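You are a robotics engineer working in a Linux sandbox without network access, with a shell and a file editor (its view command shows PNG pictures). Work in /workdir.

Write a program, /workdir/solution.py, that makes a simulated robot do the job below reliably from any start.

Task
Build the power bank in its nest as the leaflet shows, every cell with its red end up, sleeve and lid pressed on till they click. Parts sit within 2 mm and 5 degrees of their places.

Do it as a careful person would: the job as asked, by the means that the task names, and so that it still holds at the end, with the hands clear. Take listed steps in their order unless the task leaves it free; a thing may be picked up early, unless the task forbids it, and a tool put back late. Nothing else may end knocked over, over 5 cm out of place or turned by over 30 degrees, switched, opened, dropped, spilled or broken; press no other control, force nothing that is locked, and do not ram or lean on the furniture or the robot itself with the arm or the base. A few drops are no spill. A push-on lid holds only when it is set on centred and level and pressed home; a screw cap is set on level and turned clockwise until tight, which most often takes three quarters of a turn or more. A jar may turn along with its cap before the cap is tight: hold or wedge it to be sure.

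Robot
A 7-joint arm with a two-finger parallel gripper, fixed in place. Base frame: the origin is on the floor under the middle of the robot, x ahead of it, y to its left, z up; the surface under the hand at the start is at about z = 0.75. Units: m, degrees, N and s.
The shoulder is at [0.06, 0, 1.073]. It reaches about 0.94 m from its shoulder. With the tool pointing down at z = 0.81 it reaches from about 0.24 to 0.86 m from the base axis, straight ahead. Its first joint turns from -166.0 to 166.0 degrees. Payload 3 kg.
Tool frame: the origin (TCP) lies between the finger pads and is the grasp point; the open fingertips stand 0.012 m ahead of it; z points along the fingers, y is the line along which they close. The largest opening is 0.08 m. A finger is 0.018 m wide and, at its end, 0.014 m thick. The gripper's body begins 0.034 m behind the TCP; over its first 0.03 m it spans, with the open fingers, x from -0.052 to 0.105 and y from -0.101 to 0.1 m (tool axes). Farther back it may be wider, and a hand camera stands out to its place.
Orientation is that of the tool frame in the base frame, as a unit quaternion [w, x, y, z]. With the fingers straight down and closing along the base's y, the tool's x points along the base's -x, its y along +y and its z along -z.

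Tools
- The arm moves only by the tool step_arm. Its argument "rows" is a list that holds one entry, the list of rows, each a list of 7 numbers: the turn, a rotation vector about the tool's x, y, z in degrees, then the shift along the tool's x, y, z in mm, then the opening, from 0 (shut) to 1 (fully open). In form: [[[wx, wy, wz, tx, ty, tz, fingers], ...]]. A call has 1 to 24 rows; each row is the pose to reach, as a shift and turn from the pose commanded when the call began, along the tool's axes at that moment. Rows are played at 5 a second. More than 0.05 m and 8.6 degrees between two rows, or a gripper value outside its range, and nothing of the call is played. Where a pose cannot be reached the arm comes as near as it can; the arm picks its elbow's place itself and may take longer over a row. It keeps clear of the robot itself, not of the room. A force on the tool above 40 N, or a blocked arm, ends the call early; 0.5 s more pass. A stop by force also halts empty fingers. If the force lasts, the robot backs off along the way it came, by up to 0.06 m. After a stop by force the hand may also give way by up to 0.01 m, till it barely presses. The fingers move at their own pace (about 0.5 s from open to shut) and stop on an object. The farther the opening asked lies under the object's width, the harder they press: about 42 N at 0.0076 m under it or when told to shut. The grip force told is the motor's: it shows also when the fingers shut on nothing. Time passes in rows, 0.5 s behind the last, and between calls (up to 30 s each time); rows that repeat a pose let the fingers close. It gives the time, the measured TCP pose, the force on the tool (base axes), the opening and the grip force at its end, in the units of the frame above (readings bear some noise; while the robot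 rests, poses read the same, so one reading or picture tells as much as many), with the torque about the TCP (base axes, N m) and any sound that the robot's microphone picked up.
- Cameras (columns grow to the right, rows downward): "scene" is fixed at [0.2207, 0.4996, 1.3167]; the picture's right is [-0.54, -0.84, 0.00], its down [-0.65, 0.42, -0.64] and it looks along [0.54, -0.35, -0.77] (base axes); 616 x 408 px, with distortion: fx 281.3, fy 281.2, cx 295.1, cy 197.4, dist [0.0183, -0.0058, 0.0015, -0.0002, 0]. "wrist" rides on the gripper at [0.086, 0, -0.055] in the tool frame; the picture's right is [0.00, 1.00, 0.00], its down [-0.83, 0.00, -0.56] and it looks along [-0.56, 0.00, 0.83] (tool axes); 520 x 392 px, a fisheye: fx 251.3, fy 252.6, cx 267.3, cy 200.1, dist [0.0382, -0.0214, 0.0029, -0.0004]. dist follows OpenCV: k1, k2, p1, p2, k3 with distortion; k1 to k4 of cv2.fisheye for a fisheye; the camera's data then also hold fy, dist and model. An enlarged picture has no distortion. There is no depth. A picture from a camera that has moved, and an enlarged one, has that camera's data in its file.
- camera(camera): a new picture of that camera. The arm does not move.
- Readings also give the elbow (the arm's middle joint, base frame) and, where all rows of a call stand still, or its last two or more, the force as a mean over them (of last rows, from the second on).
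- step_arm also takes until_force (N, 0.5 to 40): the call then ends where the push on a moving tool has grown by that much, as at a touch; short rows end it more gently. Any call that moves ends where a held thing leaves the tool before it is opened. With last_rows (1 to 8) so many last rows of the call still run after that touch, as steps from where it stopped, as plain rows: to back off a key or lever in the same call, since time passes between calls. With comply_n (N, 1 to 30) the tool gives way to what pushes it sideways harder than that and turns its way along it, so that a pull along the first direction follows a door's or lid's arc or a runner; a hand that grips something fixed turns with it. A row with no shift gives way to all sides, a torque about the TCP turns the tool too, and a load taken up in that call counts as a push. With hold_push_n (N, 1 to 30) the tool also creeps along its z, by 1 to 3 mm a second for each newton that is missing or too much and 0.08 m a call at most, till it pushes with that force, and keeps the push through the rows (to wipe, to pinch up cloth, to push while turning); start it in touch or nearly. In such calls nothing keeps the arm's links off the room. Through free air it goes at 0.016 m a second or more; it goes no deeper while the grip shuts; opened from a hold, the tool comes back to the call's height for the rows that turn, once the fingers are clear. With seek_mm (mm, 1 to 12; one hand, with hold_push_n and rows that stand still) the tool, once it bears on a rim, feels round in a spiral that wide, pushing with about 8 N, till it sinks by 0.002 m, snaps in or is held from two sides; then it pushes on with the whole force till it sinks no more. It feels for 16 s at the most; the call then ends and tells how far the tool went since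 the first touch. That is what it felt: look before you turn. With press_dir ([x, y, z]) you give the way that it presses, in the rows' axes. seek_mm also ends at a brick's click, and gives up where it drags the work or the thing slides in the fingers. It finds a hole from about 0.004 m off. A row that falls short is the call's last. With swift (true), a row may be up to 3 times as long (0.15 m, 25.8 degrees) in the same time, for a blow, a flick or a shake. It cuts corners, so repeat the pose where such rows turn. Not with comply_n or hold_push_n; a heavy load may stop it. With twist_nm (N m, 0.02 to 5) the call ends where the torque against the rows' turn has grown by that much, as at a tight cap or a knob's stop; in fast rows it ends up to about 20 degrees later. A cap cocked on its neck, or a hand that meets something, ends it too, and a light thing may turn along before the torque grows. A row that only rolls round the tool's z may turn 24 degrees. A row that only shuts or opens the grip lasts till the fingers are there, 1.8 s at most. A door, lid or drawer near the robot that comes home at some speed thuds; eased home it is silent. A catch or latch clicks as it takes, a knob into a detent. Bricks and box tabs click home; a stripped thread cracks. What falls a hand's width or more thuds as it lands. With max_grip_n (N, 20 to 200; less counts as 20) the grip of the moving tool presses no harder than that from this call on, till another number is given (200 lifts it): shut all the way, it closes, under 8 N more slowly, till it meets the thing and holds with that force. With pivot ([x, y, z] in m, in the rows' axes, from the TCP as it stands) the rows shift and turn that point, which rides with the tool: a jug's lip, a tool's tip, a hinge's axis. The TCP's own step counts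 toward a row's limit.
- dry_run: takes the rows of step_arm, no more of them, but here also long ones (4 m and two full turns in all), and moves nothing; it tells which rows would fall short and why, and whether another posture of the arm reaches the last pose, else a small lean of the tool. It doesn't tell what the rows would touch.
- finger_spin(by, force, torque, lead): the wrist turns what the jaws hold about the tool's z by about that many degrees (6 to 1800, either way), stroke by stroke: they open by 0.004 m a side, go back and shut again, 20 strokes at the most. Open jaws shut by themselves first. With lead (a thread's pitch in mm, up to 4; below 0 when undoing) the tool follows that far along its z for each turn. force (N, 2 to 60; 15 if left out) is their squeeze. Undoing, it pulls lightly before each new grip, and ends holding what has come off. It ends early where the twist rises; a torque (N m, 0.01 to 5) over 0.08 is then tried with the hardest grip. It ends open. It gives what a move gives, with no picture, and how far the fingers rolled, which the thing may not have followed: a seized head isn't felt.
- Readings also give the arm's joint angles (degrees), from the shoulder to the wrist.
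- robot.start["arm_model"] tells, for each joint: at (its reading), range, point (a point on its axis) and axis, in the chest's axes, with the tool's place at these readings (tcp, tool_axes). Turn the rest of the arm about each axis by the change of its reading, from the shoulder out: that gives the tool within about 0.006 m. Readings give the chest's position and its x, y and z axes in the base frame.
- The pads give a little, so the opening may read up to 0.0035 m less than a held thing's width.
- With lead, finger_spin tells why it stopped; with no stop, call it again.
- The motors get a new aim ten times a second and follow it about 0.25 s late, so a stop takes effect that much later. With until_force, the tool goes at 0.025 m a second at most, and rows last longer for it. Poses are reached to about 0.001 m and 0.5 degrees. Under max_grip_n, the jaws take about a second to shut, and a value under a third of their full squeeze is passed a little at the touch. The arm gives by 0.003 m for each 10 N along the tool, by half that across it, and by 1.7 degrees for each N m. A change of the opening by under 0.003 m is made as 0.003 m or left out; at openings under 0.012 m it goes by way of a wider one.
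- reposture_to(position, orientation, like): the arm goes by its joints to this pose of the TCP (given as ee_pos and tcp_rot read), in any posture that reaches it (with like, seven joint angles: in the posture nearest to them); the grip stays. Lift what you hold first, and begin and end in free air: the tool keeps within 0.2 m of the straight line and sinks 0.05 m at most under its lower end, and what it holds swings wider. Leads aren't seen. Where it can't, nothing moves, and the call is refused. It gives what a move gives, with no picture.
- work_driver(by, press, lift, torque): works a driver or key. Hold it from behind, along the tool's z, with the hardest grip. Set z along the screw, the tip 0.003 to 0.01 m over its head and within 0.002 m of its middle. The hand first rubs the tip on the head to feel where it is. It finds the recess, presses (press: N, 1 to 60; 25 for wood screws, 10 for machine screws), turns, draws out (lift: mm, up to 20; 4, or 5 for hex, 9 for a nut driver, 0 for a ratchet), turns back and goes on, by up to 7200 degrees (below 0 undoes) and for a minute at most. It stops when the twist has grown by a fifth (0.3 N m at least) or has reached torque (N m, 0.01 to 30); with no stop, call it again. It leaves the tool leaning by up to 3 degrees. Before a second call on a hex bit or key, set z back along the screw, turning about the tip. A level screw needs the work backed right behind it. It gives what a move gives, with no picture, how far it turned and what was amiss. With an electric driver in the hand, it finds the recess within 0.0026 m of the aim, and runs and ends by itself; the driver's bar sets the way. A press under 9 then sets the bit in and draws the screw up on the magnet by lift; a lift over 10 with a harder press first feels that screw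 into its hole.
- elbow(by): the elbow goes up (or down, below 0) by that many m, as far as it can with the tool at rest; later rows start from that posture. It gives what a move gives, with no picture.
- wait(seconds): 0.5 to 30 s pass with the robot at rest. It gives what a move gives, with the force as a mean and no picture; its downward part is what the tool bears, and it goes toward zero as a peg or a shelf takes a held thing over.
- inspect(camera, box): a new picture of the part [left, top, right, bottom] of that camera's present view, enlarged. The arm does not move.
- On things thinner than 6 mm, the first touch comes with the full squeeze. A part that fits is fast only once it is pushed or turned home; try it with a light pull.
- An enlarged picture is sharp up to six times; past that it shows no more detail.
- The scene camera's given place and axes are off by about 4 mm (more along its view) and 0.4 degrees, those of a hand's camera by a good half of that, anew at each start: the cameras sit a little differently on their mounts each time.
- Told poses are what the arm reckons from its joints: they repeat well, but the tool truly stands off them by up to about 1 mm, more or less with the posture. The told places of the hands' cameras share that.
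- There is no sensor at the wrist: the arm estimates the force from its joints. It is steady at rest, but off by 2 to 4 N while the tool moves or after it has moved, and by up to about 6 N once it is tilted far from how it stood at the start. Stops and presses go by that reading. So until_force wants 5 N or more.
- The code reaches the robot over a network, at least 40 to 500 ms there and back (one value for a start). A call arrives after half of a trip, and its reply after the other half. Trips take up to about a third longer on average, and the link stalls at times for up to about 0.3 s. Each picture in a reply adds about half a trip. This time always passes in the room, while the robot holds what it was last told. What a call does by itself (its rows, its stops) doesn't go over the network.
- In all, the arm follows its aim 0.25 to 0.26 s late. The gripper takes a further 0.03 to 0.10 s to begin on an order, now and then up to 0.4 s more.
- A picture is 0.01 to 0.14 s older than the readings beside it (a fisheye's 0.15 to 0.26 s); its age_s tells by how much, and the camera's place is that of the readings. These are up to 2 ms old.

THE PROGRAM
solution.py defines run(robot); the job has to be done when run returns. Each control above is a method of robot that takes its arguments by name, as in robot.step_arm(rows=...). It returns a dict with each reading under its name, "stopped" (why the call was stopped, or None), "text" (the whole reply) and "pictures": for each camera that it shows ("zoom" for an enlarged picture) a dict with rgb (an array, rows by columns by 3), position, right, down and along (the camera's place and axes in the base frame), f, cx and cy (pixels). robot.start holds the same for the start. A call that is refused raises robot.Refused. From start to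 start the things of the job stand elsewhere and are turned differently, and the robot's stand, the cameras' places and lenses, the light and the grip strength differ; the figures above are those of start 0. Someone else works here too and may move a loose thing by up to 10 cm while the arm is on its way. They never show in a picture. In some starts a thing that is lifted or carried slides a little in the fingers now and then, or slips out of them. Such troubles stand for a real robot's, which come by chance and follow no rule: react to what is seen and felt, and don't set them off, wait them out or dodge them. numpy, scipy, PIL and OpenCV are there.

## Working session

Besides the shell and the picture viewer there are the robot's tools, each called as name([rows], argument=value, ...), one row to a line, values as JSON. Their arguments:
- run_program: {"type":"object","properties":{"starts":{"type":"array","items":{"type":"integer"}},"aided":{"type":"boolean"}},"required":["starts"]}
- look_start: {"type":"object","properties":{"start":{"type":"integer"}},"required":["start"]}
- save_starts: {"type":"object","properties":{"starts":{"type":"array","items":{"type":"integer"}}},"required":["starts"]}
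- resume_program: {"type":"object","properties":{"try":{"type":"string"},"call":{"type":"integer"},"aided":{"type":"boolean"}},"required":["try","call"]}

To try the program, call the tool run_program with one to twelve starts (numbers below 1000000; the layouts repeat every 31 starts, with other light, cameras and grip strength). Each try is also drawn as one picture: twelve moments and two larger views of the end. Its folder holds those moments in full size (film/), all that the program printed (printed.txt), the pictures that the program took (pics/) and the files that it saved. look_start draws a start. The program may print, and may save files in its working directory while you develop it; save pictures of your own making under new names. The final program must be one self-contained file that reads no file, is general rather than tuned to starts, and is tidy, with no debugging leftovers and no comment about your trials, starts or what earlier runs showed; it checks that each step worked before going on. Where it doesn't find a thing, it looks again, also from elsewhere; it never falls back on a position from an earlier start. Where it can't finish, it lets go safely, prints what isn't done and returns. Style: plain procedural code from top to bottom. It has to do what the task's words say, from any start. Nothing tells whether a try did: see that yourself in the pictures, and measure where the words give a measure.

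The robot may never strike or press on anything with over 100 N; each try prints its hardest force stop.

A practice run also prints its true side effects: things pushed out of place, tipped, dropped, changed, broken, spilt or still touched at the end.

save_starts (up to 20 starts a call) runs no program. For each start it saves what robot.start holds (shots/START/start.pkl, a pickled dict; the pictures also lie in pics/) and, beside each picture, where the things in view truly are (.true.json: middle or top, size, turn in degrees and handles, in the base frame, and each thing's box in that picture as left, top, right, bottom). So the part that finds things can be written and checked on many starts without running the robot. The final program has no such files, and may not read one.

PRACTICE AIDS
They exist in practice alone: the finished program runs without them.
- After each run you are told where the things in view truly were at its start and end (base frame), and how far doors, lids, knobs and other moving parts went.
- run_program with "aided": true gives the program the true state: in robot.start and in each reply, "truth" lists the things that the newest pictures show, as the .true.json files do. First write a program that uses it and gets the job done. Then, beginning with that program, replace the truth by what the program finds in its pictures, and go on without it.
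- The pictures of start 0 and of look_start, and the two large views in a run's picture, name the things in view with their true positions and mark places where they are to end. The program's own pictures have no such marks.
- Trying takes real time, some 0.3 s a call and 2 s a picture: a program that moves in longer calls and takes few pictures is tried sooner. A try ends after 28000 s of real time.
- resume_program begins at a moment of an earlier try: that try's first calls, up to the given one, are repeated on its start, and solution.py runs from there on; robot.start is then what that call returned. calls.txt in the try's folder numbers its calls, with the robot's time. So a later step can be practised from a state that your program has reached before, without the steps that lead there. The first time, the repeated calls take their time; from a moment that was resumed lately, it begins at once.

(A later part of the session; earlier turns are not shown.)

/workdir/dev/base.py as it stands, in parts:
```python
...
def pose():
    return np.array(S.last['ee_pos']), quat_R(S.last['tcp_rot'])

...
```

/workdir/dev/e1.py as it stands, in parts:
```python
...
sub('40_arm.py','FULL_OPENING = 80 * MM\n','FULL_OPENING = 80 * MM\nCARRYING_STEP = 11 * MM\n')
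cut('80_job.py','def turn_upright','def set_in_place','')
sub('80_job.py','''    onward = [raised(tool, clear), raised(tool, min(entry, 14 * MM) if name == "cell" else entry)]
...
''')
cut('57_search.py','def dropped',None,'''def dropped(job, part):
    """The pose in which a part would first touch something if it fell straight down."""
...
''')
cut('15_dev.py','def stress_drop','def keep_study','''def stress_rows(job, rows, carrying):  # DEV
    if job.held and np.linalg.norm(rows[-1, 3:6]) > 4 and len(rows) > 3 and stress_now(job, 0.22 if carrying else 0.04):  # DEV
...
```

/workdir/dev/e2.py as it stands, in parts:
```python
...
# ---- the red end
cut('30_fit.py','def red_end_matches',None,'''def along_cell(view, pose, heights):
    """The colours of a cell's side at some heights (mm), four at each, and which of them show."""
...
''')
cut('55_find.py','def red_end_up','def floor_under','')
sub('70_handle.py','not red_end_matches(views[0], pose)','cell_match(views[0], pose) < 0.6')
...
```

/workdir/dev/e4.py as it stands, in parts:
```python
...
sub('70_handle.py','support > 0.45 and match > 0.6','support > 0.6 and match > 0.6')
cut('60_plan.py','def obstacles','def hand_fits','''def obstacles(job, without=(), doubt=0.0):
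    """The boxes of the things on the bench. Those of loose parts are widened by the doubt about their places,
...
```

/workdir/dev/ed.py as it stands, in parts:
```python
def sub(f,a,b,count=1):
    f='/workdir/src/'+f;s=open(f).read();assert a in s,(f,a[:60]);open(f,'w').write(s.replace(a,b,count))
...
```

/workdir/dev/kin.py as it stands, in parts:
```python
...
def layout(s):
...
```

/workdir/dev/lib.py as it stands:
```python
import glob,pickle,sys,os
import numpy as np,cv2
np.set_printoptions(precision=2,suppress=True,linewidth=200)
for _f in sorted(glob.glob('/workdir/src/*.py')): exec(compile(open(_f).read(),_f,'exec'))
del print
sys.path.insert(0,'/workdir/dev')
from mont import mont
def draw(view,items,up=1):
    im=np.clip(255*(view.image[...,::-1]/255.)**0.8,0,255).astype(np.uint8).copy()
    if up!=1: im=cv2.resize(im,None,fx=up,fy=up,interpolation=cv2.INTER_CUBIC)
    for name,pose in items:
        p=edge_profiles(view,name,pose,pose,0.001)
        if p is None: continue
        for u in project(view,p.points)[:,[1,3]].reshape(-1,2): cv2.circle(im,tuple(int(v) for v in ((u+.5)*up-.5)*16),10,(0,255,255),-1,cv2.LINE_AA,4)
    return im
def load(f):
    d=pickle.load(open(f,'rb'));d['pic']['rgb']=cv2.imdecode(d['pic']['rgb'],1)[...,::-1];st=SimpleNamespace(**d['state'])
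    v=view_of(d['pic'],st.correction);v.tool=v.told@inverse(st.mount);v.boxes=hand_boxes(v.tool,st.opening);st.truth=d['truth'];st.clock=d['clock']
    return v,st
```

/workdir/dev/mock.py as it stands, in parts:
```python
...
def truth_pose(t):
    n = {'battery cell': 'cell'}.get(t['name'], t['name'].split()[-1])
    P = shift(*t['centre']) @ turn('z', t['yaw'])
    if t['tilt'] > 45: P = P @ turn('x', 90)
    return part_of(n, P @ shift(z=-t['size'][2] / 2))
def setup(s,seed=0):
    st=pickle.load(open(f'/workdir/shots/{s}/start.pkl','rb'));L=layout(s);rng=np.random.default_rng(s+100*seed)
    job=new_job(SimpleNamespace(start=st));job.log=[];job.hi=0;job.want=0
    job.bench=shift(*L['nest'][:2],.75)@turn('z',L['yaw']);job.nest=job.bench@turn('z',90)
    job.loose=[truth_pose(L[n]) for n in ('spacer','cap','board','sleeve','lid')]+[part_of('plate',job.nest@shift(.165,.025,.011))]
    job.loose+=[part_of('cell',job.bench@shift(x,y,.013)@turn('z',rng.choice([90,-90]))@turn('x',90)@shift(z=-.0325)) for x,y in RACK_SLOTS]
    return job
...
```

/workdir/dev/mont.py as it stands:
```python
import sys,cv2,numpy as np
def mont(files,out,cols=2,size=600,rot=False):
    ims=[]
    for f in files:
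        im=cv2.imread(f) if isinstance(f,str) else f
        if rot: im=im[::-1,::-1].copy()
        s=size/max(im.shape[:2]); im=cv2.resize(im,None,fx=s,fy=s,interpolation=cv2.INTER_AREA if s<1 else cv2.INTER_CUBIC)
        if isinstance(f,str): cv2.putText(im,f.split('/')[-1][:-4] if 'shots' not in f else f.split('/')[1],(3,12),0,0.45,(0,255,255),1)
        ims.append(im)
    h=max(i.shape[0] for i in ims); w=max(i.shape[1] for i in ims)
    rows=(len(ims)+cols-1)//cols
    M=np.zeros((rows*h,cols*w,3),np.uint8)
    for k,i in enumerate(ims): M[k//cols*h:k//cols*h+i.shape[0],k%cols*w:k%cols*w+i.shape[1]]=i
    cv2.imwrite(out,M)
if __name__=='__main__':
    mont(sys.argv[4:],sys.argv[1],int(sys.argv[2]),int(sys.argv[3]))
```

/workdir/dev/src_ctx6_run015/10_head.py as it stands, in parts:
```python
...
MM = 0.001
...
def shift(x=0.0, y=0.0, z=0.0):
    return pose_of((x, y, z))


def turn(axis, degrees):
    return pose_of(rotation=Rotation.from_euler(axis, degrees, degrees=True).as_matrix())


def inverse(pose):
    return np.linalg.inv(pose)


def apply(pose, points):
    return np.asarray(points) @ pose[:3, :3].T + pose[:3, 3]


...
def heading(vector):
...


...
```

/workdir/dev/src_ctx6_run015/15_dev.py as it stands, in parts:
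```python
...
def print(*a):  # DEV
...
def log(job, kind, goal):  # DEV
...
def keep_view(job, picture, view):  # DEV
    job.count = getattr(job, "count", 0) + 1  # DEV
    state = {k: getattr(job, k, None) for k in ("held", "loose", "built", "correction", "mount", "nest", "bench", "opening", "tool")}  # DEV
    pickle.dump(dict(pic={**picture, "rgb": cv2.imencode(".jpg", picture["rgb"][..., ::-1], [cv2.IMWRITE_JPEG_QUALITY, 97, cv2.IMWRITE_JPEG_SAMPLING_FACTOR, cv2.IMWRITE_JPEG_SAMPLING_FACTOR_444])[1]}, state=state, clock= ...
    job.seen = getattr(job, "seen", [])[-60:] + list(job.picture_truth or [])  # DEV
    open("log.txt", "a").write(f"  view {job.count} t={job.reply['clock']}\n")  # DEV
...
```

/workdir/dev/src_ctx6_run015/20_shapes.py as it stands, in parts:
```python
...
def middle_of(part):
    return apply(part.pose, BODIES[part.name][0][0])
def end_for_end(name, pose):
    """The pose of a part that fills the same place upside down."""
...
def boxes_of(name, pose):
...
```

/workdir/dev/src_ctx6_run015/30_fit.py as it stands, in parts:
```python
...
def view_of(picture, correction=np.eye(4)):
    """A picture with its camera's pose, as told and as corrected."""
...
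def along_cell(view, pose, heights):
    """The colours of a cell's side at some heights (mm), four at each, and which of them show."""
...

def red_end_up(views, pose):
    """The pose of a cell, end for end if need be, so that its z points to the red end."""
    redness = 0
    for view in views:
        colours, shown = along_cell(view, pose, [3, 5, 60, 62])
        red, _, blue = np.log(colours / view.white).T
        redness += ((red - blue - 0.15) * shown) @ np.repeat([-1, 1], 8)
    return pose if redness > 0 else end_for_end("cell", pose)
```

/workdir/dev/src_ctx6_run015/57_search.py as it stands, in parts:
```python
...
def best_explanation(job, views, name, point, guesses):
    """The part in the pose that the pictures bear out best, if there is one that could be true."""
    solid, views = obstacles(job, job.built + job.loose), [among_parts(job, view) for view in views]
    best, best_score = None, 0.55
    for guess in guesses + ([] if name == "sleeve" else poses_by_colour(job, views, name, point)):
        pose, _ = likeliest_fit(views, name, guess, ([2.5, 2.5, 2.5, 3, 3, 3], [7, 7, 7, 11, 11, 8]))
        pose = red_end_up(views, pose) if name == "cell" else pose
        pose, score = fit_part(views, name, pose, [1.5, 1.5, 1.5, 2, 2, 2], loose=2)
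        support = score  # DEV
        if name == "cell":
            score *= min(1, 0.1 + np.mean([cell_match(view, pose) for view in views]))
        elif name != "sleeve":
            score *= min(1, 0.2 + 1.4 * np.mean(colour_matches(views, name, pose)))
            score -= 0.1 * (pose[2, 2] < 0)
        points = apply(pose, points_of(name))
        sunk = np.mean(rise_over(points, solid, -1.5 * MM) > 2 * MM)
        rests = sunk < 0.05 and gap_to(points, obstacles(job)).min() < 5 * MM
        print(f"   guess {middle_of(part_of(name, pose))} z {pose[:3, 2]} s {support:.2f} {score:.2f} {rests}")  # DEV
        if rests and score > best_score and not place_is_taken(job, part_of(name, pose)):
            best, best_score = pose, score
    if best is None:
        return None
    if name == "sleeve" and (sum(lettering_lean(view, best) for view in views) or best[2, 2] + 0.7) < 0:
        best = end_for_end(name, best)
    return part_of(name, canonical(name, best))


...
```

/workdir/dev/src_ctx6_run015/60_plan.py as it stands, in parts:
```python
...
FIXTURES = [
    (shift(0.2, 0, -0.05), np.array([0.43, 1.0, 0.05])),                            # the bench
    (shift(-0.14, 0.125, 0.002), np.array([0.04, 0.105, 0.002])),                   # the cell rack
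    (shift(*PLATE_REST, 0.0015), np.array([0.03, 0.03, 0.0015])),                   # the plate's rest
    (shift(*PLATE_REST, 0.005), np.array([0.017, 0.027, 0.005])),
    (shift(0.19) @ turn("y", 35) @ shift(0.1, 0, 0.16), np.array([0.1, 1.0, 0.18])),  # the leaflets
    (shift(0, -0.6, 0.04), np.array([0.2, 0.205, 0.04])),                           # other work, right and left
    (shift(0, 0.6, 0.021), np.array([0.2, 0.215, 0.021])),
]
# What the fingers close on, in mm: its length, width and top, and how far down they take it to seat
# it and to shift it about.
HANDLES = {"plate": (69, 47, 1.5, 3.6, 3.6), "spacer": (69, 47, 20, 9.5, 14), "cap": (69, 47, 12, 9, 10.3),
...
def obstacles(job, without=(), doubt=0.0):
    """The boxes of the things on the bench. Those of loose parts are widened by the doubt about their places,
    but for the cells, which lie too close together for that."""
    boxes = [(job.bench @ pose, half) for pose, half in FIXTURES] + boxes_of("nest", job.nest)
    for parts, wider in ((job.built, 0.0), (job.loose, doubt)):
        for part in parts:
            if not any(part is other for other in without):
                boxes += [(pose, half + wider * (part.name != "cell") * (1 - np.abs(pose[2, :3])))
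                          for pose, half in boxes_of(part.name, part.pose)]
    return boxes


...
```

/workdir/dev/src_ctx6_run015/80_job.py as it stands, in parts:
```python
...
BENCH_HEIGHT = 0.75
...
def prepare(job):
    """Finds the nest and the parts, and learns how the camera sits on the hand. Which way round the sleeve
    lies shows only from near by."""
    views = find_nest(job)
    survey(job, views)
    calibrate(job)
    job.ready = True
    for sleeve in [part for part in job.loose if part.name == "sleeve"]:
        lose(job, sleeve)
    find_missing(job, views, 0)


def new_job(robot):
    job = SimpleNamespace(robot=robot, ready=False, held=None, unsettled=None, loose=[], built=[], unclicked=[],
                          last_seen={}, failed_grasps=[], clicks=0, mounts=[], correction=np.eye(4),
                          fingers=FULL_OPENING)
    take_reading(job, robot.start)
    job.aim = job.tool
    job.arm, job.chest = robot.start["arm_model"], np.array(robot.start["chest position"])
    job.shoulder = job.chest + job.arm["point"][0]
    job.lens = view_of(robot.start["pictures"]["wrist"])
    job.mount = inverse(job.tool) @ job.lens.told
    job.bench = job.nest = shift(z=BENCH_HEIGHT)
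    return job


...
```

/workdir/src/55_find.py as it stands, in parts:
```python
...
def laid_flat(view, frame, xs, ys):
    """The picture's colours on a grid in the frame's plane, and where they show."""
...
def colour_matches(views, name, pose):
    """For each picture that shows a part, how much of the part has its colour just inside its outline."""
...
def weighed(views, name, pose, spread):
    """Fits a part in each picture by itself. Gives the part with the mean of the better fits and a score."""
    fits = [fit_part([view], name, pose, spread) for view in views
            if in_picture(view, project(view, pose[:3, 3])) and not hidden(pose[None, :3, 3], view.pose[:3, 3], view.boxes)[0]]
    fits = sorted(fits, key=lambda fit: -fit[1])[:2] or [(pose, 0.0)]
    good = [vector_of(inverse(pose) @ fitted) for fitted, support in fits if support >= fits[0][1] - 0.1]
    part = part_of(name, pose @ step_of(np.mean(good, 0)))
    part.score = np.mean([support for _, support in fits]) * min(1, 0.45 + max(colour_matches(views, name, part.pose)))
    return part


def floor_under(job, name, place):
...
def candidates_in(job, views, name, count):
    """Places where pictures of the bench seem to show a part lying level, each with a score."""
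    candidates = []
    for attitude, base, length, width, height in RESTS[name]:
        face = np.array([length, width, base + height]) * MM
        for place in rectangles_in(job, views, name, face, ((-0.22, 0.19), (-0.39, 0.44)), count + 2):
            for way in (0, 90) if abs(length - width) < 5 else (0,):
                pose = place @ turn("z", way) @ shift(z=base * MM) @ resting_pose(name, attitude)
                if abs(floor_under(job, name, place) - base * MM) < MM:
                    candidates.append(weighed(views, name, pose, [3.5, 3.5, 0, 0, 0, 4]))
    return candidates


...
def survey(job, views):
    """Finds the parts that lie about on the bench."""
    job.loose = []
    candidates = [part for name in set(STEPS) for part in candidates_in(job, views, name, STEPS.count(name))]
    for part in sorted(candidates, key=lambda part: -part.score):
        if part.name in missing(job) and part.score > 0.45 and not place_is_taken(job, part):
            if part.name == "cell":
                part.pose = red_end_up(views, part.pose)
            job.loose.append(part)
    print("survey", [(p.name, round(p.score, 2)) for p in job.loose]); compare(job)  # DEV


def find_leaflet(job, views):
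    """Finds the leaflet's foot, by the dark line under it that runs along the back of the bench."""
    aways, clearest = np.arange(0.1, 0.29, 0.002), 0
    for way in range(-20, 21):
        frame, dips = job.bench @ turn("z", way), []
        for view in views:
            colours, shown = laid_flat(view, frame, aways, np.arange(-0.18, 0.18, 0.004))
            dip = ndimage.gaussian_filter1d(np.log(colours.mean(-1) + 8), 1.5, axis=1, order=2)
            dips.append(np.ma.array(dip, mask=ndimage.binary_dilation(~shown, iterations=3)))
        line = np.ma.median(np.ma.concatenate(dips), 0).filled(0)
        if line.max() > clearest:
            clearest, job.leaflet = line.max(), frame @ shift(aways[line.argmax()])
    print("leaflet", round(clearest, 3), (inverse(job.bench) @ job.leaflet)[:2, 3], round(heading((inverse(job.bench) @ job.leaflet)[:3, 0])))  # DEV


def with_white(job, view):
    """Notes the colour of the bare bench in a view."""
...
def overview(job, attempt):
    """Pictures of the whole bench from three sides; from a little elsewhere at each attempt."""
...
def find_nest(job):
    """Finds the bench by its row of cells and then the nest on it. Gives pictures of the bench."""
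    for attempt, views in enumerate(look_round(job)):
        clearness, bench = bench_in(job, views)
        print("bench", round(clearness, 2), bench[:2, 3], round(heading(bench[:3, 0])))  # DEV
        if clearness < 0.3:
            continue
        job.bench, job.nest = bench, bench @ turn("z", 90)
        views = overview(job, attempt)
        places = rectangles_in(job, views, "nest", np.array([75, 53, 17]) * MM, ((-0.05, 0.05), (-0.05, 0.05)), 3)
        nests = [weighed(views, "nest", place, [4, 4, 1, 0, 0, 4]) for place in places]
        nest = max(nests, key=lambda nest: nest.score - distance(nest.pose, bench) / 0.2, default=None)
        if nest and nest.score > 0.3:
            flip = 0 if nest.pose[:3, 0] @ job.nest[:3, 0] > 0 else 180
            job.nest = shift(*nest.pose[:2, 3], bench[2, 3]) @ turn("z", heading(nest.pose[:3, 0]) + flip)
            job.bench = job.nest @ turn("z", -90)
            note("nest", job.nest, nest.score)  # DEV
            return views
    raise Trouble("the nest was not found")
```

```bash
cd /workdir/dev; python - <<'E'
from ed import *
sub('55_find.py','''        frame, dips = job.bench @ turn("z", way), []
        for view in views:
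            colours, shown = laid_flat(view, frame, aways,''','''        dips = []
        for view in views:
            colours, shown = laid_flat(view, job.bench @ turn("z", way), aways,''')
sub('55_find.py','''line.max(), frame @ shift(aways[line.argmax()])
    print("leaflet", round(clearest, 3), (inverse(job.bench) @ job.leaflet)[:2, 3], round(heading((inverse(job.bench) @ job.leaflet)[:3, 0])))  # DEV''','''line.max(), turn("z", way) @ shift(aways[line.argmax()])
    print("leaflet", round(clearest, 3), job.leaflet[:2, 3], round(heading(job.leaflet[:3, 0])))  # DEV''')
sub('55_find.py','''"""Finds the leaflet's foot, by the dark line under it that runs along the back of the bench."""''','''"""Finds the leaflet's foot in the bench frame, by the dark line under it."""''')
sub('60_plan.py','''    (shift(0.19) @ turn("y", 35) @ shift(0.1, 0, 0.16), np.array([0.1, 1.0, 0.18])),  # the leaflets
    (shift(0, -0.6, 0.04), np.array([0.2, 0.205, 0.04])),                           # other work, right and left
    (shift(0, 0.6, 0.021), np.array([0.2, 0.215, 0.021])),
]''','''    (shift(0, -0.6, 0.04), np.array([0.2, 0.205, 0.04])),                           # other work, right and left
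    (shift(0, 0.6, 0.021), np.array([0.2, 0.215, 0.021])),
]
LEAFLET = (shift(-4 * MM) @ turn("y", 35) @ shift(0.1, 0, 0.16), np.array([0.1, 0.25, 0.18]))
OTHER_LEAFLETS = [shift(0.19, -0.5), shift(0.19, 0.5)]''')
sub('60_plan.py','''    boxes = [(job.bench @ pose, half) for pose, half in FIXTURES] + boxes_of("nest", job.nest)
''','''    leaflets = [(foot @ LEAFLET[0], LEAFLET[1]) for foot in [job.leaflet, *OTHER_LEAFLETS]]
    boxes = [(job.bench @ pose, half) for pose, half in FIXTURES + leaflets] + boxes_of("nest", job.nest)
''')
sub('80_job.py','''    job.bench = job.nest = shift(z=BENCH_HEIGHT)
''','''    job.bench = job.nest = shift(z=BENCH_HEIGHT)
    job.leaflet = shift(0.14)
''')
sub('80_job.py','''    views = find_nest(job)
    survey(job, views)''','''    views = find_nest(job)
    find_leaflet(job, views)
    survey(job, views)''')
sub('80_job.py','''    views = overview(job, attempt)
    for part in job.loose:''','''    views = overview(job, attempt)
    find_leaflet(job, views)
    for part in job.loose:''')
sub('80_job.py','''"""Finds the nest and the parts, and learns how the camera sits on the hand. Which way round the sleeve
    lies shows only from near by."""''','''"""Finds the nest, the leaflet and the parts, and learns how the camera sits on the hand. Which way round
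    the sleeve lies shows only from near by."""''')
sub('15_dev.py','''"nest", "bench", "opening", "tool")''','''"nest", "bench", "opening", "tool", "leaflet")''')
E
sed -i 's/    return v,st/    st.leaflet=getattr(st,"leaflet",shift(0.19))\n    return v,st/' lib.py
cat > t32.py <<'E'
from lib import *
from kin import layout
out={}
for s in range(31):
    st=pickle.load(open(f'/workdir/shots/{s}/start.pkl','rb'));L=layout(s);job=new_job(SimpleNamespace(start=st))
    job.bench=shift(*L['nest'][:2],.75)@turn('z',L['yaw'])
    print(s,end=' ');find_leaflet(job,[view_of(st['pictures']['scene'])]);out[s]=job.leaflet
pickle.dump(out,open('leaflets.pkl','wb'))
E
python t32.py
```

```text
0 leaflet 0.03 [0.2   0.003] 1
1 leaflet 0.015 [ 0.225 -0.02 ] -5
2 leaflet 0.028 [0.216 0.008] 2
3 leaflet 0.002 [0.152 0.008] 3
4 leaflet 0.097 [ 0.251 -0.026] -6
5 leaflet 0.01 [0.215 0.015] 4
6 leaflet 0.026 [ 0.229 -0.016] -4
7 leaflet 0.018 [0.178 0.   ] 0
8 leaflet 0.014 [0.181 0.019] 6
9 leaflet 0.009 [0.219 0.039] 10
10 leaflet 0.021 [0.222 0.008] 2
11 leaflet 0.017 [ 0.17  -0.003] -1
12 leaflet 0.026 [0.213 0.019] 5
13 leaflet 0.062 [ 0.163 -0.05 ] -17
14 leaflet 0.042 [0.148 0.005] 2
15 leaflet 0.033 [0.168 0.012] 4
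16 leaflet 0.047 [ 0.18  -0.003] -1
17 leaflet 0.019 [0.182 0.006] 2
18 leaflet 0.017 [ 0.232 -0.004] -1
19 leaflet 0.02 [ 0.185 -0.019] -6
20 leaflet 0.082 [0.156 0.003] 1
21 leaflet 0.012 [ 0.192 -0.007] -2
22 leaflet 0.028 [ 0.208 -0.026] -7
23 leaflet 0.044 [ 0.207 -0.015] -4
24 leaflet 0.008 [ 0.204 -0.025] -7
25 leaflet 0.012 [ 0.149 -0.029] -11
26 leaflet 0.035 [0.236 0.   ] 0
27 leaflet 0.078 [ 0.206 -0.004] -1
28 leaflet 0.04 [0.161 0.02 ] 7
29 leaflet 0.016 [ 0.206 -0.011] -3
30 leaflet 0.038 [ 0.205 -0.036] -10
```

```bash
cd /workdir/dev; python - <<'E'
s=open('mock.py').read()
s=s.replace("    job.loose=[truth_pose(L[n])","    job.leaflet=pickle.load(open('/workdir/dev/leaflets.pkl','rb'))[s] if s!=3 else turn('z',2)@shift(.22)\n    job.loose=[truth_pose(L[n])")
open('mock.py','w').write(s)
E
(python mock.py 14 25 28 20 15 11 13 17 7 8 16 19 21 0 29 > m1.txt 2>&1 &  python mock.py 1 2 3 4 5 6 9 10 12 18 22 23 24 26 27 30 > m2.txt 2>&1; wait); cat m1.txt m2.txt
```

```text
Still running in the background as job /tmp/bash_jobs.1000/5d14cafb3b57 (pid 2038).
```

```bash
cd /workdir; for s in 206 208 210; do echo == $s; grep -B8 -A12 "cell is not where" runs/015_start$s/log.txt | grep -v guess | cut -c1-200; done; echo == 209;  grep -B8 -A12 "fingers met" runs/015_start209/log.txt | grep -v guess | cut -c1-200; for s in 202 208 211; do echo == $s; grep -B8 -A6 "nudge" runs/015_start$s/log.txt | grep -v guess | cut -c1-200; done
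```

```text
== 206
  fit seated cell [0.6767, 0.2623, 0.7612] d [-0. -0. -0.] [0. 0. 0.] s 0.94
===== cell 466.8
move cell False 3.9 0.0 65 [-0.124  0.074  0.013]
  view 49 t=482.8
  fit cell [0.5028, 0.3583, 0.7635] d [-0.7 -2.4  0.2] [-0.   0.   0.3] s 0.42
   match 0.54
  fit cell [0.5006, 0.3581, 0.7634] d [-2.9 -2.7  0.1] [-0.   0.  -0.6] s 0.81
   match 0.54
Trouble: the cell is not where it was.
===== trouble 482.8
  view 50 t=491.4
  view 51 t=495.8
  view 52 t=499.7
leads cell [([0.525, 0.357, 0.763], np.float64(0.87)), ([0.536, 0.361, 0.763], 0.5), ([0.655, 0.262, 0.794], 0.4)]
  view 53 t=508.0
  view 54 t=513.6
  view 55 t=522.1
== 208
  fit seated cell [0.654, 0.386, 0.7609] d [ 0.8  1.1 -0.2] [-0.3 -0.1  0. ] s 0.77
===== cell 554.2
move cell False 5.3 0.0 65 [-0.124  0.142  0.013]
  view 45 t=565.8
  fit cell [0.4999, 0.5265, 0.7633] d [-1.3  0.6  0.1] [-0.   0.   0.2] s 0.74
   match 0.54
  fit cell [0.4996, 0.5266, 0.7632] d [-1.7  0.7 -0. ] [-0.   0.   0.4] s 0.78
   match 0.54
Trouble: the cell is not where it was.
===== trouble 565.8
  view 46 t=576.1
  view 47 t=580.6
  view 48 t=584.6
leads cell [([0.524, 0.526, 0.763], np.float64(0.8)), ([0.531, 0.527, 0.763], np.float64(0.79)), ([0.534, 0.526, 0.763], 0.5), ([0.675, 0.385, 0.794], 0.4)]
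  view 49 t=592.3
  view 50 t=597.8
  view 51 t=606.1
== 210
  fit seated cell [0.7262, 0.1642, 0.7613] d [0.1 0.1 0. ] [ 0. -0.  0.] s 0.81
===== cell 504.7
move cell False 2.7 0.0 65 [-0.123  0.074  0.013]
  view 48 t=521.3
  fit cell [0.5453, 0.2602, 0.7635] d [-0.1 -0.6  0.1] [-0.   0.  -0.2] s 0.79
   match 0.06
  fit cell [0.5421, 0.2601, 0.7634] d [-3.3 -0.6  0. ] [-0.   0.  -0.2] s 0.84
   match 0.06
Trouble: the cell is not where it was.
===== trouble 521.3
  view 49 t=529.9
  view 50 t=534.0
  view 51 t=537.6
leads cell [([0.574, 0.259, 0.763], np.float64(0.88)), ([0.578, 0.26, 0.763], 0.5), ([0.704, 0.164, 0.794], 0.4)]
  view 52 t=544.5
  view 53 t=549.7
  view 54 t=557.8
== 209
  view 23 t=213.8
  fit held cell [0.0004, -0.0325, 0.0057] d [ 0.1  0.1 -0.2] [-0.  0.  0.] s 0.94
move cell True 0.4 0 18 [-0.011  0.022  0.025]
  view 24 t=229.6
  fit cell [0.5423, 0.3749, 0.763] d [1.  0.1 0. ] [0.  0.  0.1] s 0.97
   match 1.0
  fit cell [0.5424, 0.3749, 0.763] d [ 1.1  0.1 -0. ] [0.  0.  0.2] s 1.00
   match 1.0
Trouble: the fingers met something on the way to the cell.
===== trouble 234.7
  view 25 t=245.2
  view 26 t=249.1
  view 27 t=252.6
gone sleeve
leads cell [([0.508, 0.374, 0.763], np.float64(0.82)), ([0.515, 0.373, 0.763], np.float64(0.83)), ([0.51, 0.375, 0.763], 0.5), ([0.654, 0.357, 0.793], 0.4)]
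  view 28 t=260.3
  view 29 t=265.2
  view 30 t=273.3
== 202
  view 55 t=747.6
  fit held cell [0.0429, -0.0011, 0.0506] d [ 0.1 -0.9 -0.6] [ 0.2  0.1 -0.3] s 0.94
  view 56 t=753.3
  fit arm error [0.7156, 0.234, 0.7505] d [ 0.1 -0.5 -0.4] [0.  0.  0.1] s 0.90
lower cell release 11.5 left -0.2 touched False [-0.1, -2.2, 1.5] [0.45  0.316]
  view 57 t=765.5
  fit arm error [0.7157, 0.2342, 0.7503] d [ 0.2 -0.3 -0.6] [0.  0.  0.1] s 0.92
  fit seated cell [0.7028, 0.2593, 0.7614] d [-1.9  2.5 -0.4] [1.6 1.8 0. ] s 0.92
TROUBLE (nudge) cell
  view 58 t=781.1
  fit arm error [0.7154, 0.2342, 0.7507] d [-0.1 -0.3 -0.2] [ 0.  0. -0.] s 0.97
  fit seated cell [0.7052, 0.2566, 0.7616] d [ 0.6 -0.2 -0.2] [0.1 0.2 0. ] s 0.90
===== cap 781.1
move cap True 0.3 0.0 47 [0.    0.    0.068]
  view 59 t=786.8
== 208
  view 29 t=344.1
  fit held cell [0.0432, -0.0013, 0.0513] d [ 0.8 -1.1 -0.3] [ 0.5 -0.4 -0.5] s 0.83
  view 30 t=347.6
  fit arm error [0.665, 0.3852, 0.7502] d [ 0.6 -0.1 -0. ] [0. 0. 0.] s 0.67
lower cell release 0.0 left 0.0 touched False [3.1, -0.1, 4.0] [ 0.126 -0.38 ]
  view 31 t=360.8
  fit arm error [0.6649, 0.3854, 0.75] d [ 0.4  0.  -0.2] [ 0.  0. -0.] s 0.73
  fit seated cell [0.6507, 0.4112, 0.761] d [-2.4  4.3 -0.1] [ 1.9  0.9 -0. ] s 0.81
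TROUBLE (nudge) cell
  view 32 t=375.7
  fit arm error [0.6645, 0.385, 0.75] d [-0.  -0.3 -0.2] [0. 0. 0.] s 0.82
  fit seated cell [0.6532, 0.408, 0.7609] d [ 0.   1.1 -0.2] [ 0.2 -0.  -0. ] s 0.90
===== cell 375.7
move cell False 1.5 0.0 65 [-0.124  0.074  0.013]
  view 33 t=383.5
== 211
  view 41 t=537.3
  fit held cell [0.0426, -0.0001, 0.0512] d [-0.3  0.3 -0.1] [-0.  -0.   0.1] s 0.93
  view 42 t=542.8
  fit arm error [0.799, 0.1411, 0.7504] d [-0.  -0.4 -0.1] [0. 0. 0.] s 0.83
lower cell release 12.8 left 0.3 touched False [1.3, 1.8, 0.2] [0.613 0.482]
  view 43 t=557.5
  fit arm error [0.7991, 0.1411, 0.7502] d [ 0.1 -0.4 -0.3] [0. 0. 0.] s 0.80
  fit seated cell [0.789, 0.1697, 0.7611] d [-2.4  5.7 -0.3] [3.2 1.2 0. ] s 0.90
TROUBLE (nudge) cell
  view 44 t=572.7
  fit arm error [0.799, 0.1414, 0.7503] d [-0.  -0.1 -0.2] [0. 0. 0.] s 0.90
  fit seated cell [0.791, 0.1644, 0.7615] d [-0.5  0.3  0.1] [-0.1 -0.1 -0. ] s 0.87
===== cell 572.7
move cell False 1.5 0.0 65 [-0.123  0.108  0.013]
  view 45 t=583.4
```

```bash
cd /workdir/dev; python views.py 015_start206 4 400 49+ 015_start208 45+ 31+ 32+ 015_start210 48+ 015_start209 24+ 015_start211 43+ 015_start202 57+; grep -n "force" ../runs/015_start209/moves.txt | sed -n 2,4p | cut -c1-200; grep -n -B6 "^23[34]" ../runs/015_start209/moves.txt | cut -c1-200; grep survey -A1 ../runs/015_start20[68]/log.txt | cut -c1-500
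```

```text
71:218.9 move [0.5092, 0.3753, 0.769] err [0.5 0.2 3.4] F [-0.2, 0.3, 0.0] open 0.0643 q [ 35  36   4 118  -6  27 -46] stopped in row 8: the force on the tool changed by as much as was aske 
79:233.6 move [0.4625, 0.3745, 0.7834] err [-13.4  -0.   14.2] F [0.2, 0.8, 0.0] open 0.0274 q [  47   30    0  128 -108   33  -32] stopped in row 5: the force on the tool changed by as much as was as
105:354.1 move [0.6662, 0.0747, 0.7652] err [ 0.6 -0.2  3.8] F [0.9, 0.6, 2.4] open 0.0643 q [  7  39   0 112   0  29 -40] stopped in row 8: the force on the tool changed by as much as was aske 
73-221.6 move [0.5085, 0.3751, 0.7888] err [-0.7 -0.2 -0.2] F [1.0, -0.2, -1.4] open 0.0702 q [ 35  33   5 119  -5  29 -47]  
74-222.8 move [0.5081, 0.3749, 0.8192] err [-1.1 -0.4  0.2] F [0.7, 0.4, -1.0] open 0.0702 q [ 34  29   6 120  -5  32 -47]  
75-224.9 move [0.5082, 0.375, 0.8191] err [-1.  -0.3  0.1] F [0.6, 0.3, -1.1] open 0.0274 q [ 34  29   6 119  -5  32 -47]  
76-228.4 swing [0.4354, 0.3747, 0.8081] err [-0.5  0.1  0. ] F [2.4, -0.9, -1.6] open 0.0274 q [  48   24    1  133 -105   34  -33]  
77-231.1 move [0.4561, 0.3744, 0.7892] err [-0.  -0.   0.2] F [1.4, -0.2, 1.6] open 0.0274 q [  47   28    0  129 -108   33  -32]  
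78-232.0 move [0.4589, 0.3741, 0.7861] err [-0.  -0.4 -0. ] F [0.4, -0.7, 1.4] open 0.0274 q [  47   29    0  128 -108   33  -31]  
79:233.6 move [0.4625, 0.3745, 0.7834] err [-13.4  -0.   14.2] F [0.2, 0.8, 0.0] open 0.0274 q [  47   30    0  128 -108   33  -32] stopped in row 5: the force on the tool changed by as much as was as
80:234.7 move [0.4408, 0.3734, 0.804] err [-0.6 -1.2 -0.7] F [2.2, -0.3, -1.7] open 0.0274 q [  48   25    1  132 -106   34  -32]  
../runs/015_start206/log.txt:survey [('cell', np.float64(0.9)), ('plate', np.float64(0.9)), ('cell', np.float64(0.88)), ('board', np.float64(0.87)), ('cell', np.float64(0.86)), ('lid', np.float64(0.82)), ('cell', np.float64(0.77)), ('cell', np.float64(0.76)), ('sleeve', np.float64(0.75)), ('cell', np.float64(0.75)), ('cap', np.float64(0.61)), ('spacer', np.float64(0.53))]
../runs/015_start206/log.txt-errors 
--
../runs/015_start208/log.txt:survey [('plate', np.float64(0.93)), ('cell', np.float64(0.93)), ('cell', np.float64(0.91)), ('cell', np.float64(0.9)), ('cell', np.float64(0.84)), ('cell', np.float64(0.82)), ('lid', np.float64(0.78)), ('cell', np.float64(0.75)), ('sleeve', np.float64(0.69)), ('board', np.float64(0.65)), ('cap', np.float64(0.6))]
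../runs/015_start208/log.txt-errors 
```

View /workdir/pics/a.png

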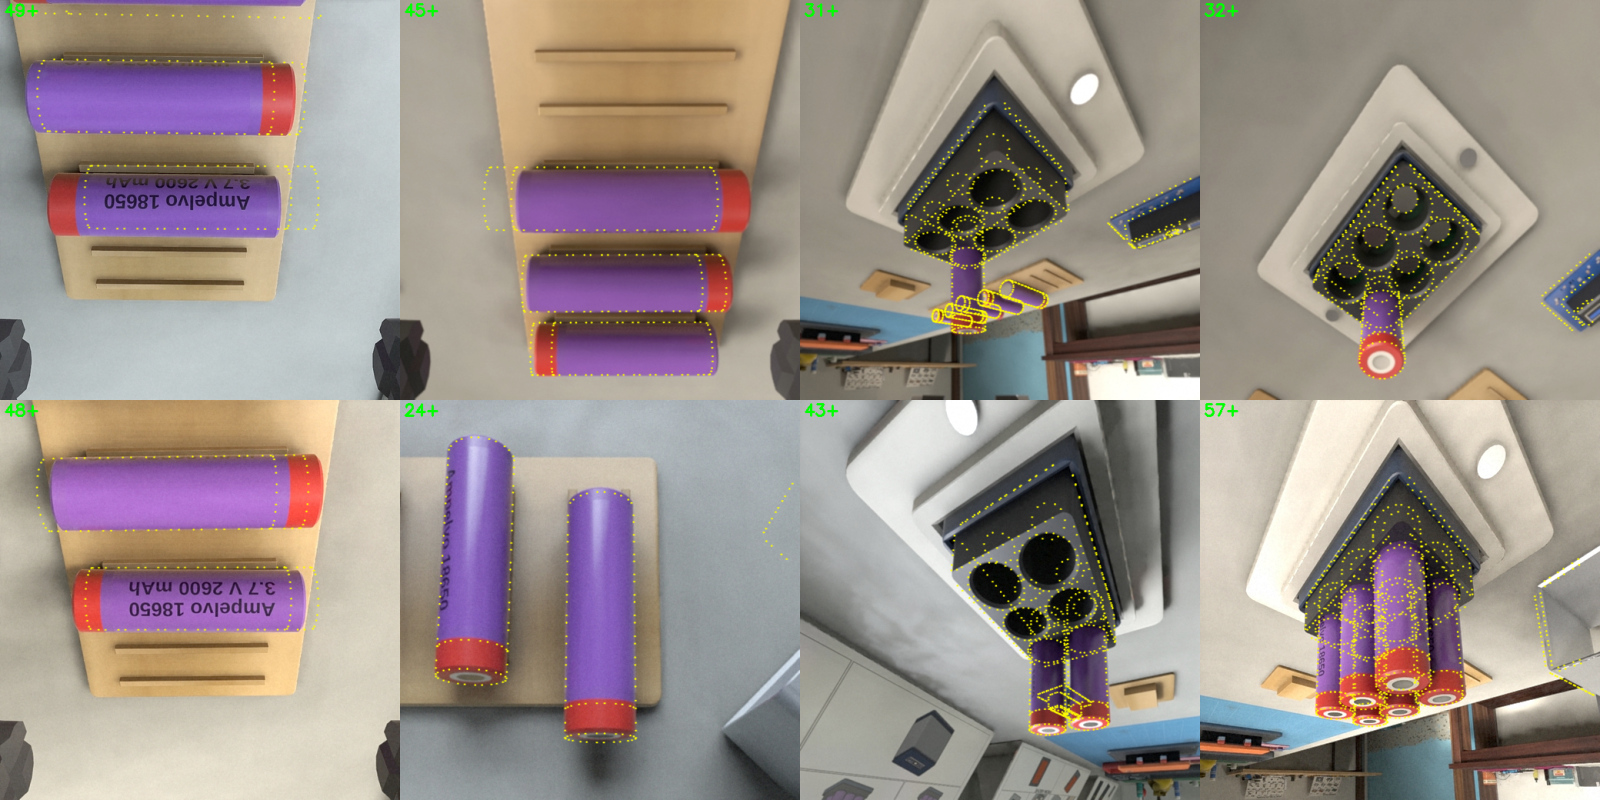

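```bash
cd /workdir/dev; cat m1.txt m2.txt; cat t21.py
```

```text
14 75s cap~2 pla>12^4 spa~2>0^3 cel cel>0^5 cel cel>11^9 cel cel>12^9 cel cel>11^9 cel cel>12^9 cel>11^9 cap>0^9 sle boa~2>0^10 sle>0^11 lid>1^11
25 69s pla>12^4 spa~6 spa>0^3 cel cel>0^5 cel cel>12^10 cel cel>12^9 cel cel>12^9 cel cel>12^9 cel cel>12^9 cap~4>0^9 1view boa>0^10 sle sle sle>0^11 lid>1^11
28 45s pla>12^4 spa~4 spa>0^4 cel cel>0^5 cel cel>12^9 cel cel>6^9 cel cel>12^9 cel cel>6^9 cel>12^9 cap>0^9 boa>0^10 sle>0^11 lid>1^11
20 62s pla>12^4 spa~2>0^3 cel cel>0^6 cel cel>11^9 cel cel>6^9 cel cel>12^9 cel cel>6^9 cel SHORT cel>12^9 cap~2>0^9 boa>0^10 sle~2 sle sle>0^11 lid>1^11
15 52s pla>12^4 spa~1>0^3 cel cel>0^5 cel cel>11^9 cel cel>12^9 cel cel>11^9 cel cel>12^9 cel cel>11^9 cap~2>0^9 boa~1>0^10 sle sle>0^11 lid>0^11
11 73s pla>12^4 spa~6 spa>0^3 cel cel>0^6 cel cel>11^9 cel cel>12^9 cel cel>5^9 cel cel>12^9 cel>5^9 cap~1>0^9 boa>0^10 sle sle sle>0^11 lid>1^11
13 71s pla>12^4 spa>0^3 cel cel>0^7 cel cel>6^9 cel cel>12^9 cel cel>12^9 cel cel>12^9 cel>12^9 cap~4>0^9 boa>0^10 sle sle sle>0^11 lid>1^11
17 67s pla>12^4 spa>0^3 cel cel>0^5 cel cel>1^9 cel cel>12^9 cel cel>12^9 cel cel>12^9 cel>12^9 cap>0^9 boa>0^10 sle sle>0^11 lid>1^11
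7 71s pla>12^4 spa>0^3 cel cel>0^8 cel cel>1^9 cel cel>12^9 cel cel>12^9 cel cel>12^9 cel>12^9 cap>0^9 boa~4>0^10 sle sle sle>0^11 lid>1^11
1 69s boa~4 pla>12^4 spa>0^3 cel cel>0^5 cel cel>11^9 cel cel>12^9 cel cel>11^9 cel cel>11^9 cel~1 cel>11^9 cap>0^9 boa>0^10 sle~2 sle sle>0^11 lid>1^11
2 67s cap pla>12^4 spa>0^3 cel cel>0^5 cel cel>5^9 cel cel>12^9 cel cel>5^9 cel cel>12^9 cel>12^9 cap>0^9 boa>0^10 sle sle sle>0^11 lid>1^11
3 66s boa~2 pla>12^4 spa~7 spa>0^3 cel cel>0^5 cel cel>6^9 cel cel>12^9 cel~2 cel>12^9 cel cel>12^9 cel>11^9 cap>0^9 boa>0^10 sle sle>0^11 lid>1^11
4 50s pla>12^4 spa~4>0^3 cel cel>0^5 cel cel>11^9 cel cel>12^9 cel cel>11^9 cel cel>12^9 cel>11^9 cap>0^9 boa~2>0^10 sle sle sle>0^11 lid>1^11
5 64s cap~8 lid~4 pla>12^4 spa>0^4 cel cel>0^5 cel cel>12^9 cel cel>12^9 cel cel>12^9 cel cel>12^9 cel>12^9 cap>0^9 boa>0^10 sle sle>0^11 lid>1^11
6 51s pla>12^4 spa>0^3 cel cel>0^5 cel cel>1^9 cel cel>12^9 cel cel>12^9 cel cel>12^9 cel cel>12^9 cap>0^9 boa>0^10 sle sle>0^11 lid>0^11
9 63s pla>12^4 spa>0^3 cel cel>0^7 cel cel>0^9 cel cel>12^9 cel cel>8^9 cel cel>12^9 cel>8^9 cap>0^9 boa>0^10 sle sle>0^11 lid>1^11
10 78s cap~4 pla>12^4 spa~7 spa~2>0^3 cel cel>0^5 cel cel>6^9 cel cel>12^9 cel~2 cel>12^9 cel cel>12^9 cel>11^9 cap>0^9 boa~1>0^10 sle sle>0^11 lid>1^11
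12 65s pla>12^4 spa>0^3 cel cel>0^5 cel cel>11^9 cel cel>12^9 cel cel>5^9 cel cel>12^9 cel~1 cel>5^9 cap~1>0^9 boa~1>0^10 sle sle>0^11 lid>1^11
18 72s pla>12^4 spa~2>0^3 cel cel>0^7 cel cel>5^9 cel~5 cel>12^9 cel cel>5^9 cel cel>12^9 cel cel>5^9 cap>0^9 boa>0^10 sle sle>0^11 lid>1^11
from lib import *
import lib
for R in sorted(glob.glob('/workdir/runs/011*')):
    vs=[load(f'{R}/v00{n}.pkl') for n in (1,2,3)];job=vs[0][1];views=[with_white(job,v) for v,_ in vs]
    job.seen=[t for _,s in vs for t in s.truth]
    places=rectangles_in(job,views,"nest",np.array([75,53,17])*MM,((-.05,.05),(-.05,.05)),3)
    n=max((weighed(views,'nest',p,[4,4,1,0,0,4]) for p in places),key=lambda n:n.score-distance(n.pose,job.bench)/.2)
    flip=0 if n.pose[:3,0]@job.nest[:3,0]>0 else 180
    job.nest=shift(*n.pose[:2,3],.75)@turn('z',heading(n.pose[:3,0])+flip);job.bench=job.nest@turn('z',-90)
    print(R[-8:]);survey(job,views)
```

```bash
cd /workdir/dev; cat > t33.py <<'E'
from lib import *
import lib
# survey of cells: offset from slot (mm) and red-end sign versus what the close looks found
for R in sorted(glob.glob('/workdir/runs/01[245]*')):
    vs=[load(f'{R}/v00{n}.pkl') for n in (1,2,3)];job=load(f'{R}/v004.pkl')[1];views=[with_white(job,v) for v,_ in vs]
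    job.seen=[];job.loose=[];job.built=[]
    import builtins;P=builtins.print;builtins.print=lambda *a,**k:None
    survey(job,views);builtins.print=P
    cells=sorted([p for p in job.loose if p.name=='cell'],key=lambda p:apply(inverse(job.bench),middle_of(p))[1])
    print(R[-8:],len(job.loose),' '.join(f"{(apply(inverse(job.bench),middle_of(p))[0]+.14)*1e3:4.0f}{'+' if p.pose[:3,2]@job.bench[:3,0]>0 else '-'}{p.score:.1f}" for p in cells),flush=True)
E
sleep 200; cat m1.txt m2.txt | tail -n +10 | grep -c .; python t33.py > s_old.txt; cat s_old.txt
```

```text
17
Still running in the background as job /tmp/bash_jobs.1000/71aa0e317f52 (pid 2139).
```

```bash
cd /workdir/dev; sleep 120; cat m1.txt m2.txt | grep -c .;  grep -h "FAIL\|SHORT" m1.txt m2.txt; cat s_old.txt
```

```text
31
20 62s pla>12^4 spa~2>0^3 cel cel>0^6 cel cel>11^9 cel cel>6^9 cel cel>12^9 cel cel>6^9 cel SHORT cel>12^9 cap~2>0^9 boa>0^10 sle~2 sle sle>0^11 lid>1^11
start100 12   -2+0.9   -3-0.9   -3+0.9   -3-0.8   -2-0.8   -3+0.9
start103 12   -2+0.9   -2-0.8   -2+0.9   -2-0.8   -2-0.8   -2+0.9
start118 12    3+0.9    1-0.9    3+0.8    4-0.7    2-0.7    4+0.9
start121 12   -3+0.9   -3-0.9   -2+0.9   -3-0.8   -2-0.7   -3+0.9
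start123 12   -8-0.8   -1-0.9   -1+0.9   -1-0.8   -1-0.8   -1+0.9
_start94 12   -1+1.0   -4-0.8   -2+0.9   -3-0.8   -3-0.8   -1+1.0
_start96 12   -5+0.9   -1-0.9   -0+0.9   -1-0.8   -1-0.8   -1+0.9
_start98 12   -1+1.0   -2-0.9   -2+0.9   -2-0.8   -1-0.8   -2+0.9
start129 10   -2+0.9   -0-0.8   -0-0.8   -2+0.9
start148 12   -2+0.9   -3-0.9   -1+1.0   -2-0.8   -0-0.7   -0+0.9
start200 12   -4+0.9    0-0.8    0+0.9   -1-0.8   -1-0.8   -1+1.0
start201 12    3+0.9    4-0.8    3+0.9    4-0.8    3-0.8    3+0.9
start202 12   -1+0.9   -1-0.9   -1+0.9   -1-0.7   -0-0.8   -0+0.9
start203 12   -6+0.8   -1-0.9   -6+0.8   -1-0.8   -3-0.8   -6+0.8
start204 12   -3+1.0   -3-0.9   -2+0.9   -2-0.7   -2-0.8   -2+0.9
start205 12   -3+0.9   -2-0.9   -3+0.9   -2-0.8   -3-0.8   -3+0.9
start206 12   -1+0.9    5-0.8    0+0.9    2-0.8    1-0.8    0+0.9
start207 12   -3+0.9   -2-0.9   -2+0.9    1-0.8    1-0.8   -1+0.9
start208 11   -0+0.9   -1-0.8    0+0.9    7+0.7   -0-0.7   -0+0.9
start209 12   -0+0.9    0-0.8   -1+0.9   -1-0.8   -1-0.8   -1+0.9
start210 12   -4+0.9    3+0.9   -3+0.9   -4-0.7   -4-0.8   -4+0.9
```

```bash
cd /workdir/dev; python - <<'E'
from ed import *
sub('30_fit.py','''def red_end_up(views, pose):
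    """The pose of a cell, end for end if need be, so that its z points to the red end."""
    redness = 0
    for view in views:
        colours, shown = along_cell(view, pose, [3, 5, 60, 62])
        red, _, blue = np.log(colours / view.white).T
        redness += ((red - blue - 0.15) * shown) @ np.repeat([-1, 1], 8)
    return pose if redness > 0 else end_for_end("cell", pose)
''','''def top_redness(views, pose):
    """How much redder a cell is at its top end than at its bottom end, where these show; from -1 to 1."""
    total, count = 0, 1e-3
    for view in views:
        colours, shown = along_cell(view, pose, [3, 5, 60, 62])
        red, green, blue = np.log(colours / view.white).T
        redness = np.clip((red - np.maximum(green, blue) - 0.2) / 0.4, -1, 1)
        total, count = total + (redness * shown) @ np.repeat([-1, 1], 8), count + shown.sum()
    return total / count
''')
sub('57_search.py','''        pose = red_end_up(views, pose) if name == "cell" else pose
''','''        if name == "cell" and top_redness(views, pose) < 0:
            pose = end_for_end(name, pose)
''')
sub('55_find.py','''            for way in (0, 90) if abs(length - width) < 5 else (0,):''','''            for way in {"sleeve": (0, 90), "cell": (0, 180)}.get(name, (0,)):''')
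sub('55_find.py','''            if part.name == "cell":
                part.pose = red_end_up(views, part.pose)
''','')
sub('55_find.py','''max(colour_matches(views, name, part.pose)))
    return part''','''max(colour_matches(views, name, part.pose)))
    if name == "cell":
        part.score *= 0.8 + 0.25 * top_redness(views, part.pose)
    return part''')
E
grep -n "red_end_up\|RESTS" -r ../src | cut -c1-150; cp t33.py t33b.py; sed -i "s/for R in sorted(glob.glob('\/workdir\/runs\/01\[245\]\*')):/for R in sorted(glob.glob('\/workdir\/runs\/01[245]*'))[int(sys.argv[1])::2]:/" t33b.py; export OMP_NUM_THREADS=1 OPENBLAS_NUM_THREADS=1; (python t33b.py 0 > s0.txt & python t33b.py 1 > s1.txt; wait); sort s0.txt s1.txt
```

```text
../src/55_find.py:7:RESTS = {"plate": [(np.eye(4), 11, 69, 47, 1.5), (np.eye(4), 0, 69, 47, 1.5)],
../src/55_find.py:167:    for attitude, base, length, width, height in RESTS[name]:
_start94 12   -1+1.0   -2-0.9   -2+0.9   -3-0.9   -3-0.9   -1+1.0
_start96 12   -5+0.8   -1-1.0   -0+0.9   -1-0.9   -1-0.9   -1+0.9
_start98 12   -1+1.0   -2-0.9   -2+1.0   -2-0.9   -2-0.9   -2+1.0
start100 12   -2+0.9   -3-1.0   -3+1.0   -3-0.9   -3-0.9   -3+0.9
start103 12   -2+0.9   -2-0.9   -2+1.0   -2-0.9   -2-0.8   -2+1.0
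start118 12    3+0.9    2-0.8    3+0.8    4-0.8    2-0.8    4+0.9
start121 12   -3+1.0   -2-0.9   -2+0.9   -3-0.9   -3-0.8   -3+0.9
start123 12   -8-0.7   -1-1.0   -1+1.0   -1-0.9   -1-0.9   -1+1.0
start129 12   -9-0.8   -2-1.0   -2+1.0   -2-0.9   -0-0.9   -2+0.9
start148 12   -2+0.9   -1-1.0   -1+1.0   -1-0.9   -1-0.8   -0+0.9
start200 12   -4+1.0   -1-1.0    0+0.9   -1-0.9   -1-0.9   -1+1.0
start201 12    3+0.9    2-0.9    3+0.9    2-0.9    3-0.9    3+0.9
start202 12   -1+1.0   -1-1.0   -1+1.0   -1-0.9   -1-0.9   -0+1.0
start203 12   -6+0.7   -1-0.9   -0+0.9   -3-0.9   -1-0.8   -1+0.9
start204 12   -3+1.0   -3-1.0   -2+0.9   -2-0.8   -2-0.9   -2+1.0
start205 12   -3+0.9   -2-1.0   -3+0.9   -2-0.9   -4-0.9   -3+0.9
start206 12   -1+0.9   -0-0.8    0+0.9    1-0.9    1-0.9    0+0.9
start207 12    0+0.9   -3-0.9   -2+0.9   -2-0.8   -1-0.9   -1+0.9
start208 11   -0+0.9   -0-1.0    0+0.9   -0-0.9   -0-0.9   -0+0.9
start209 12   -0+1.0   -1-1.0   -1+0.9   -1-0.9   -1-0.9   -1+0.9
start210 12   -4+0.9   -3-1.0   -3+0.9   -4-0.8   -4-0.9   -4+0.9
start211 12   -1+0.9   -2-1.0   -1+0.9   -2-0.9   -1-0.8   -2+0.9
```

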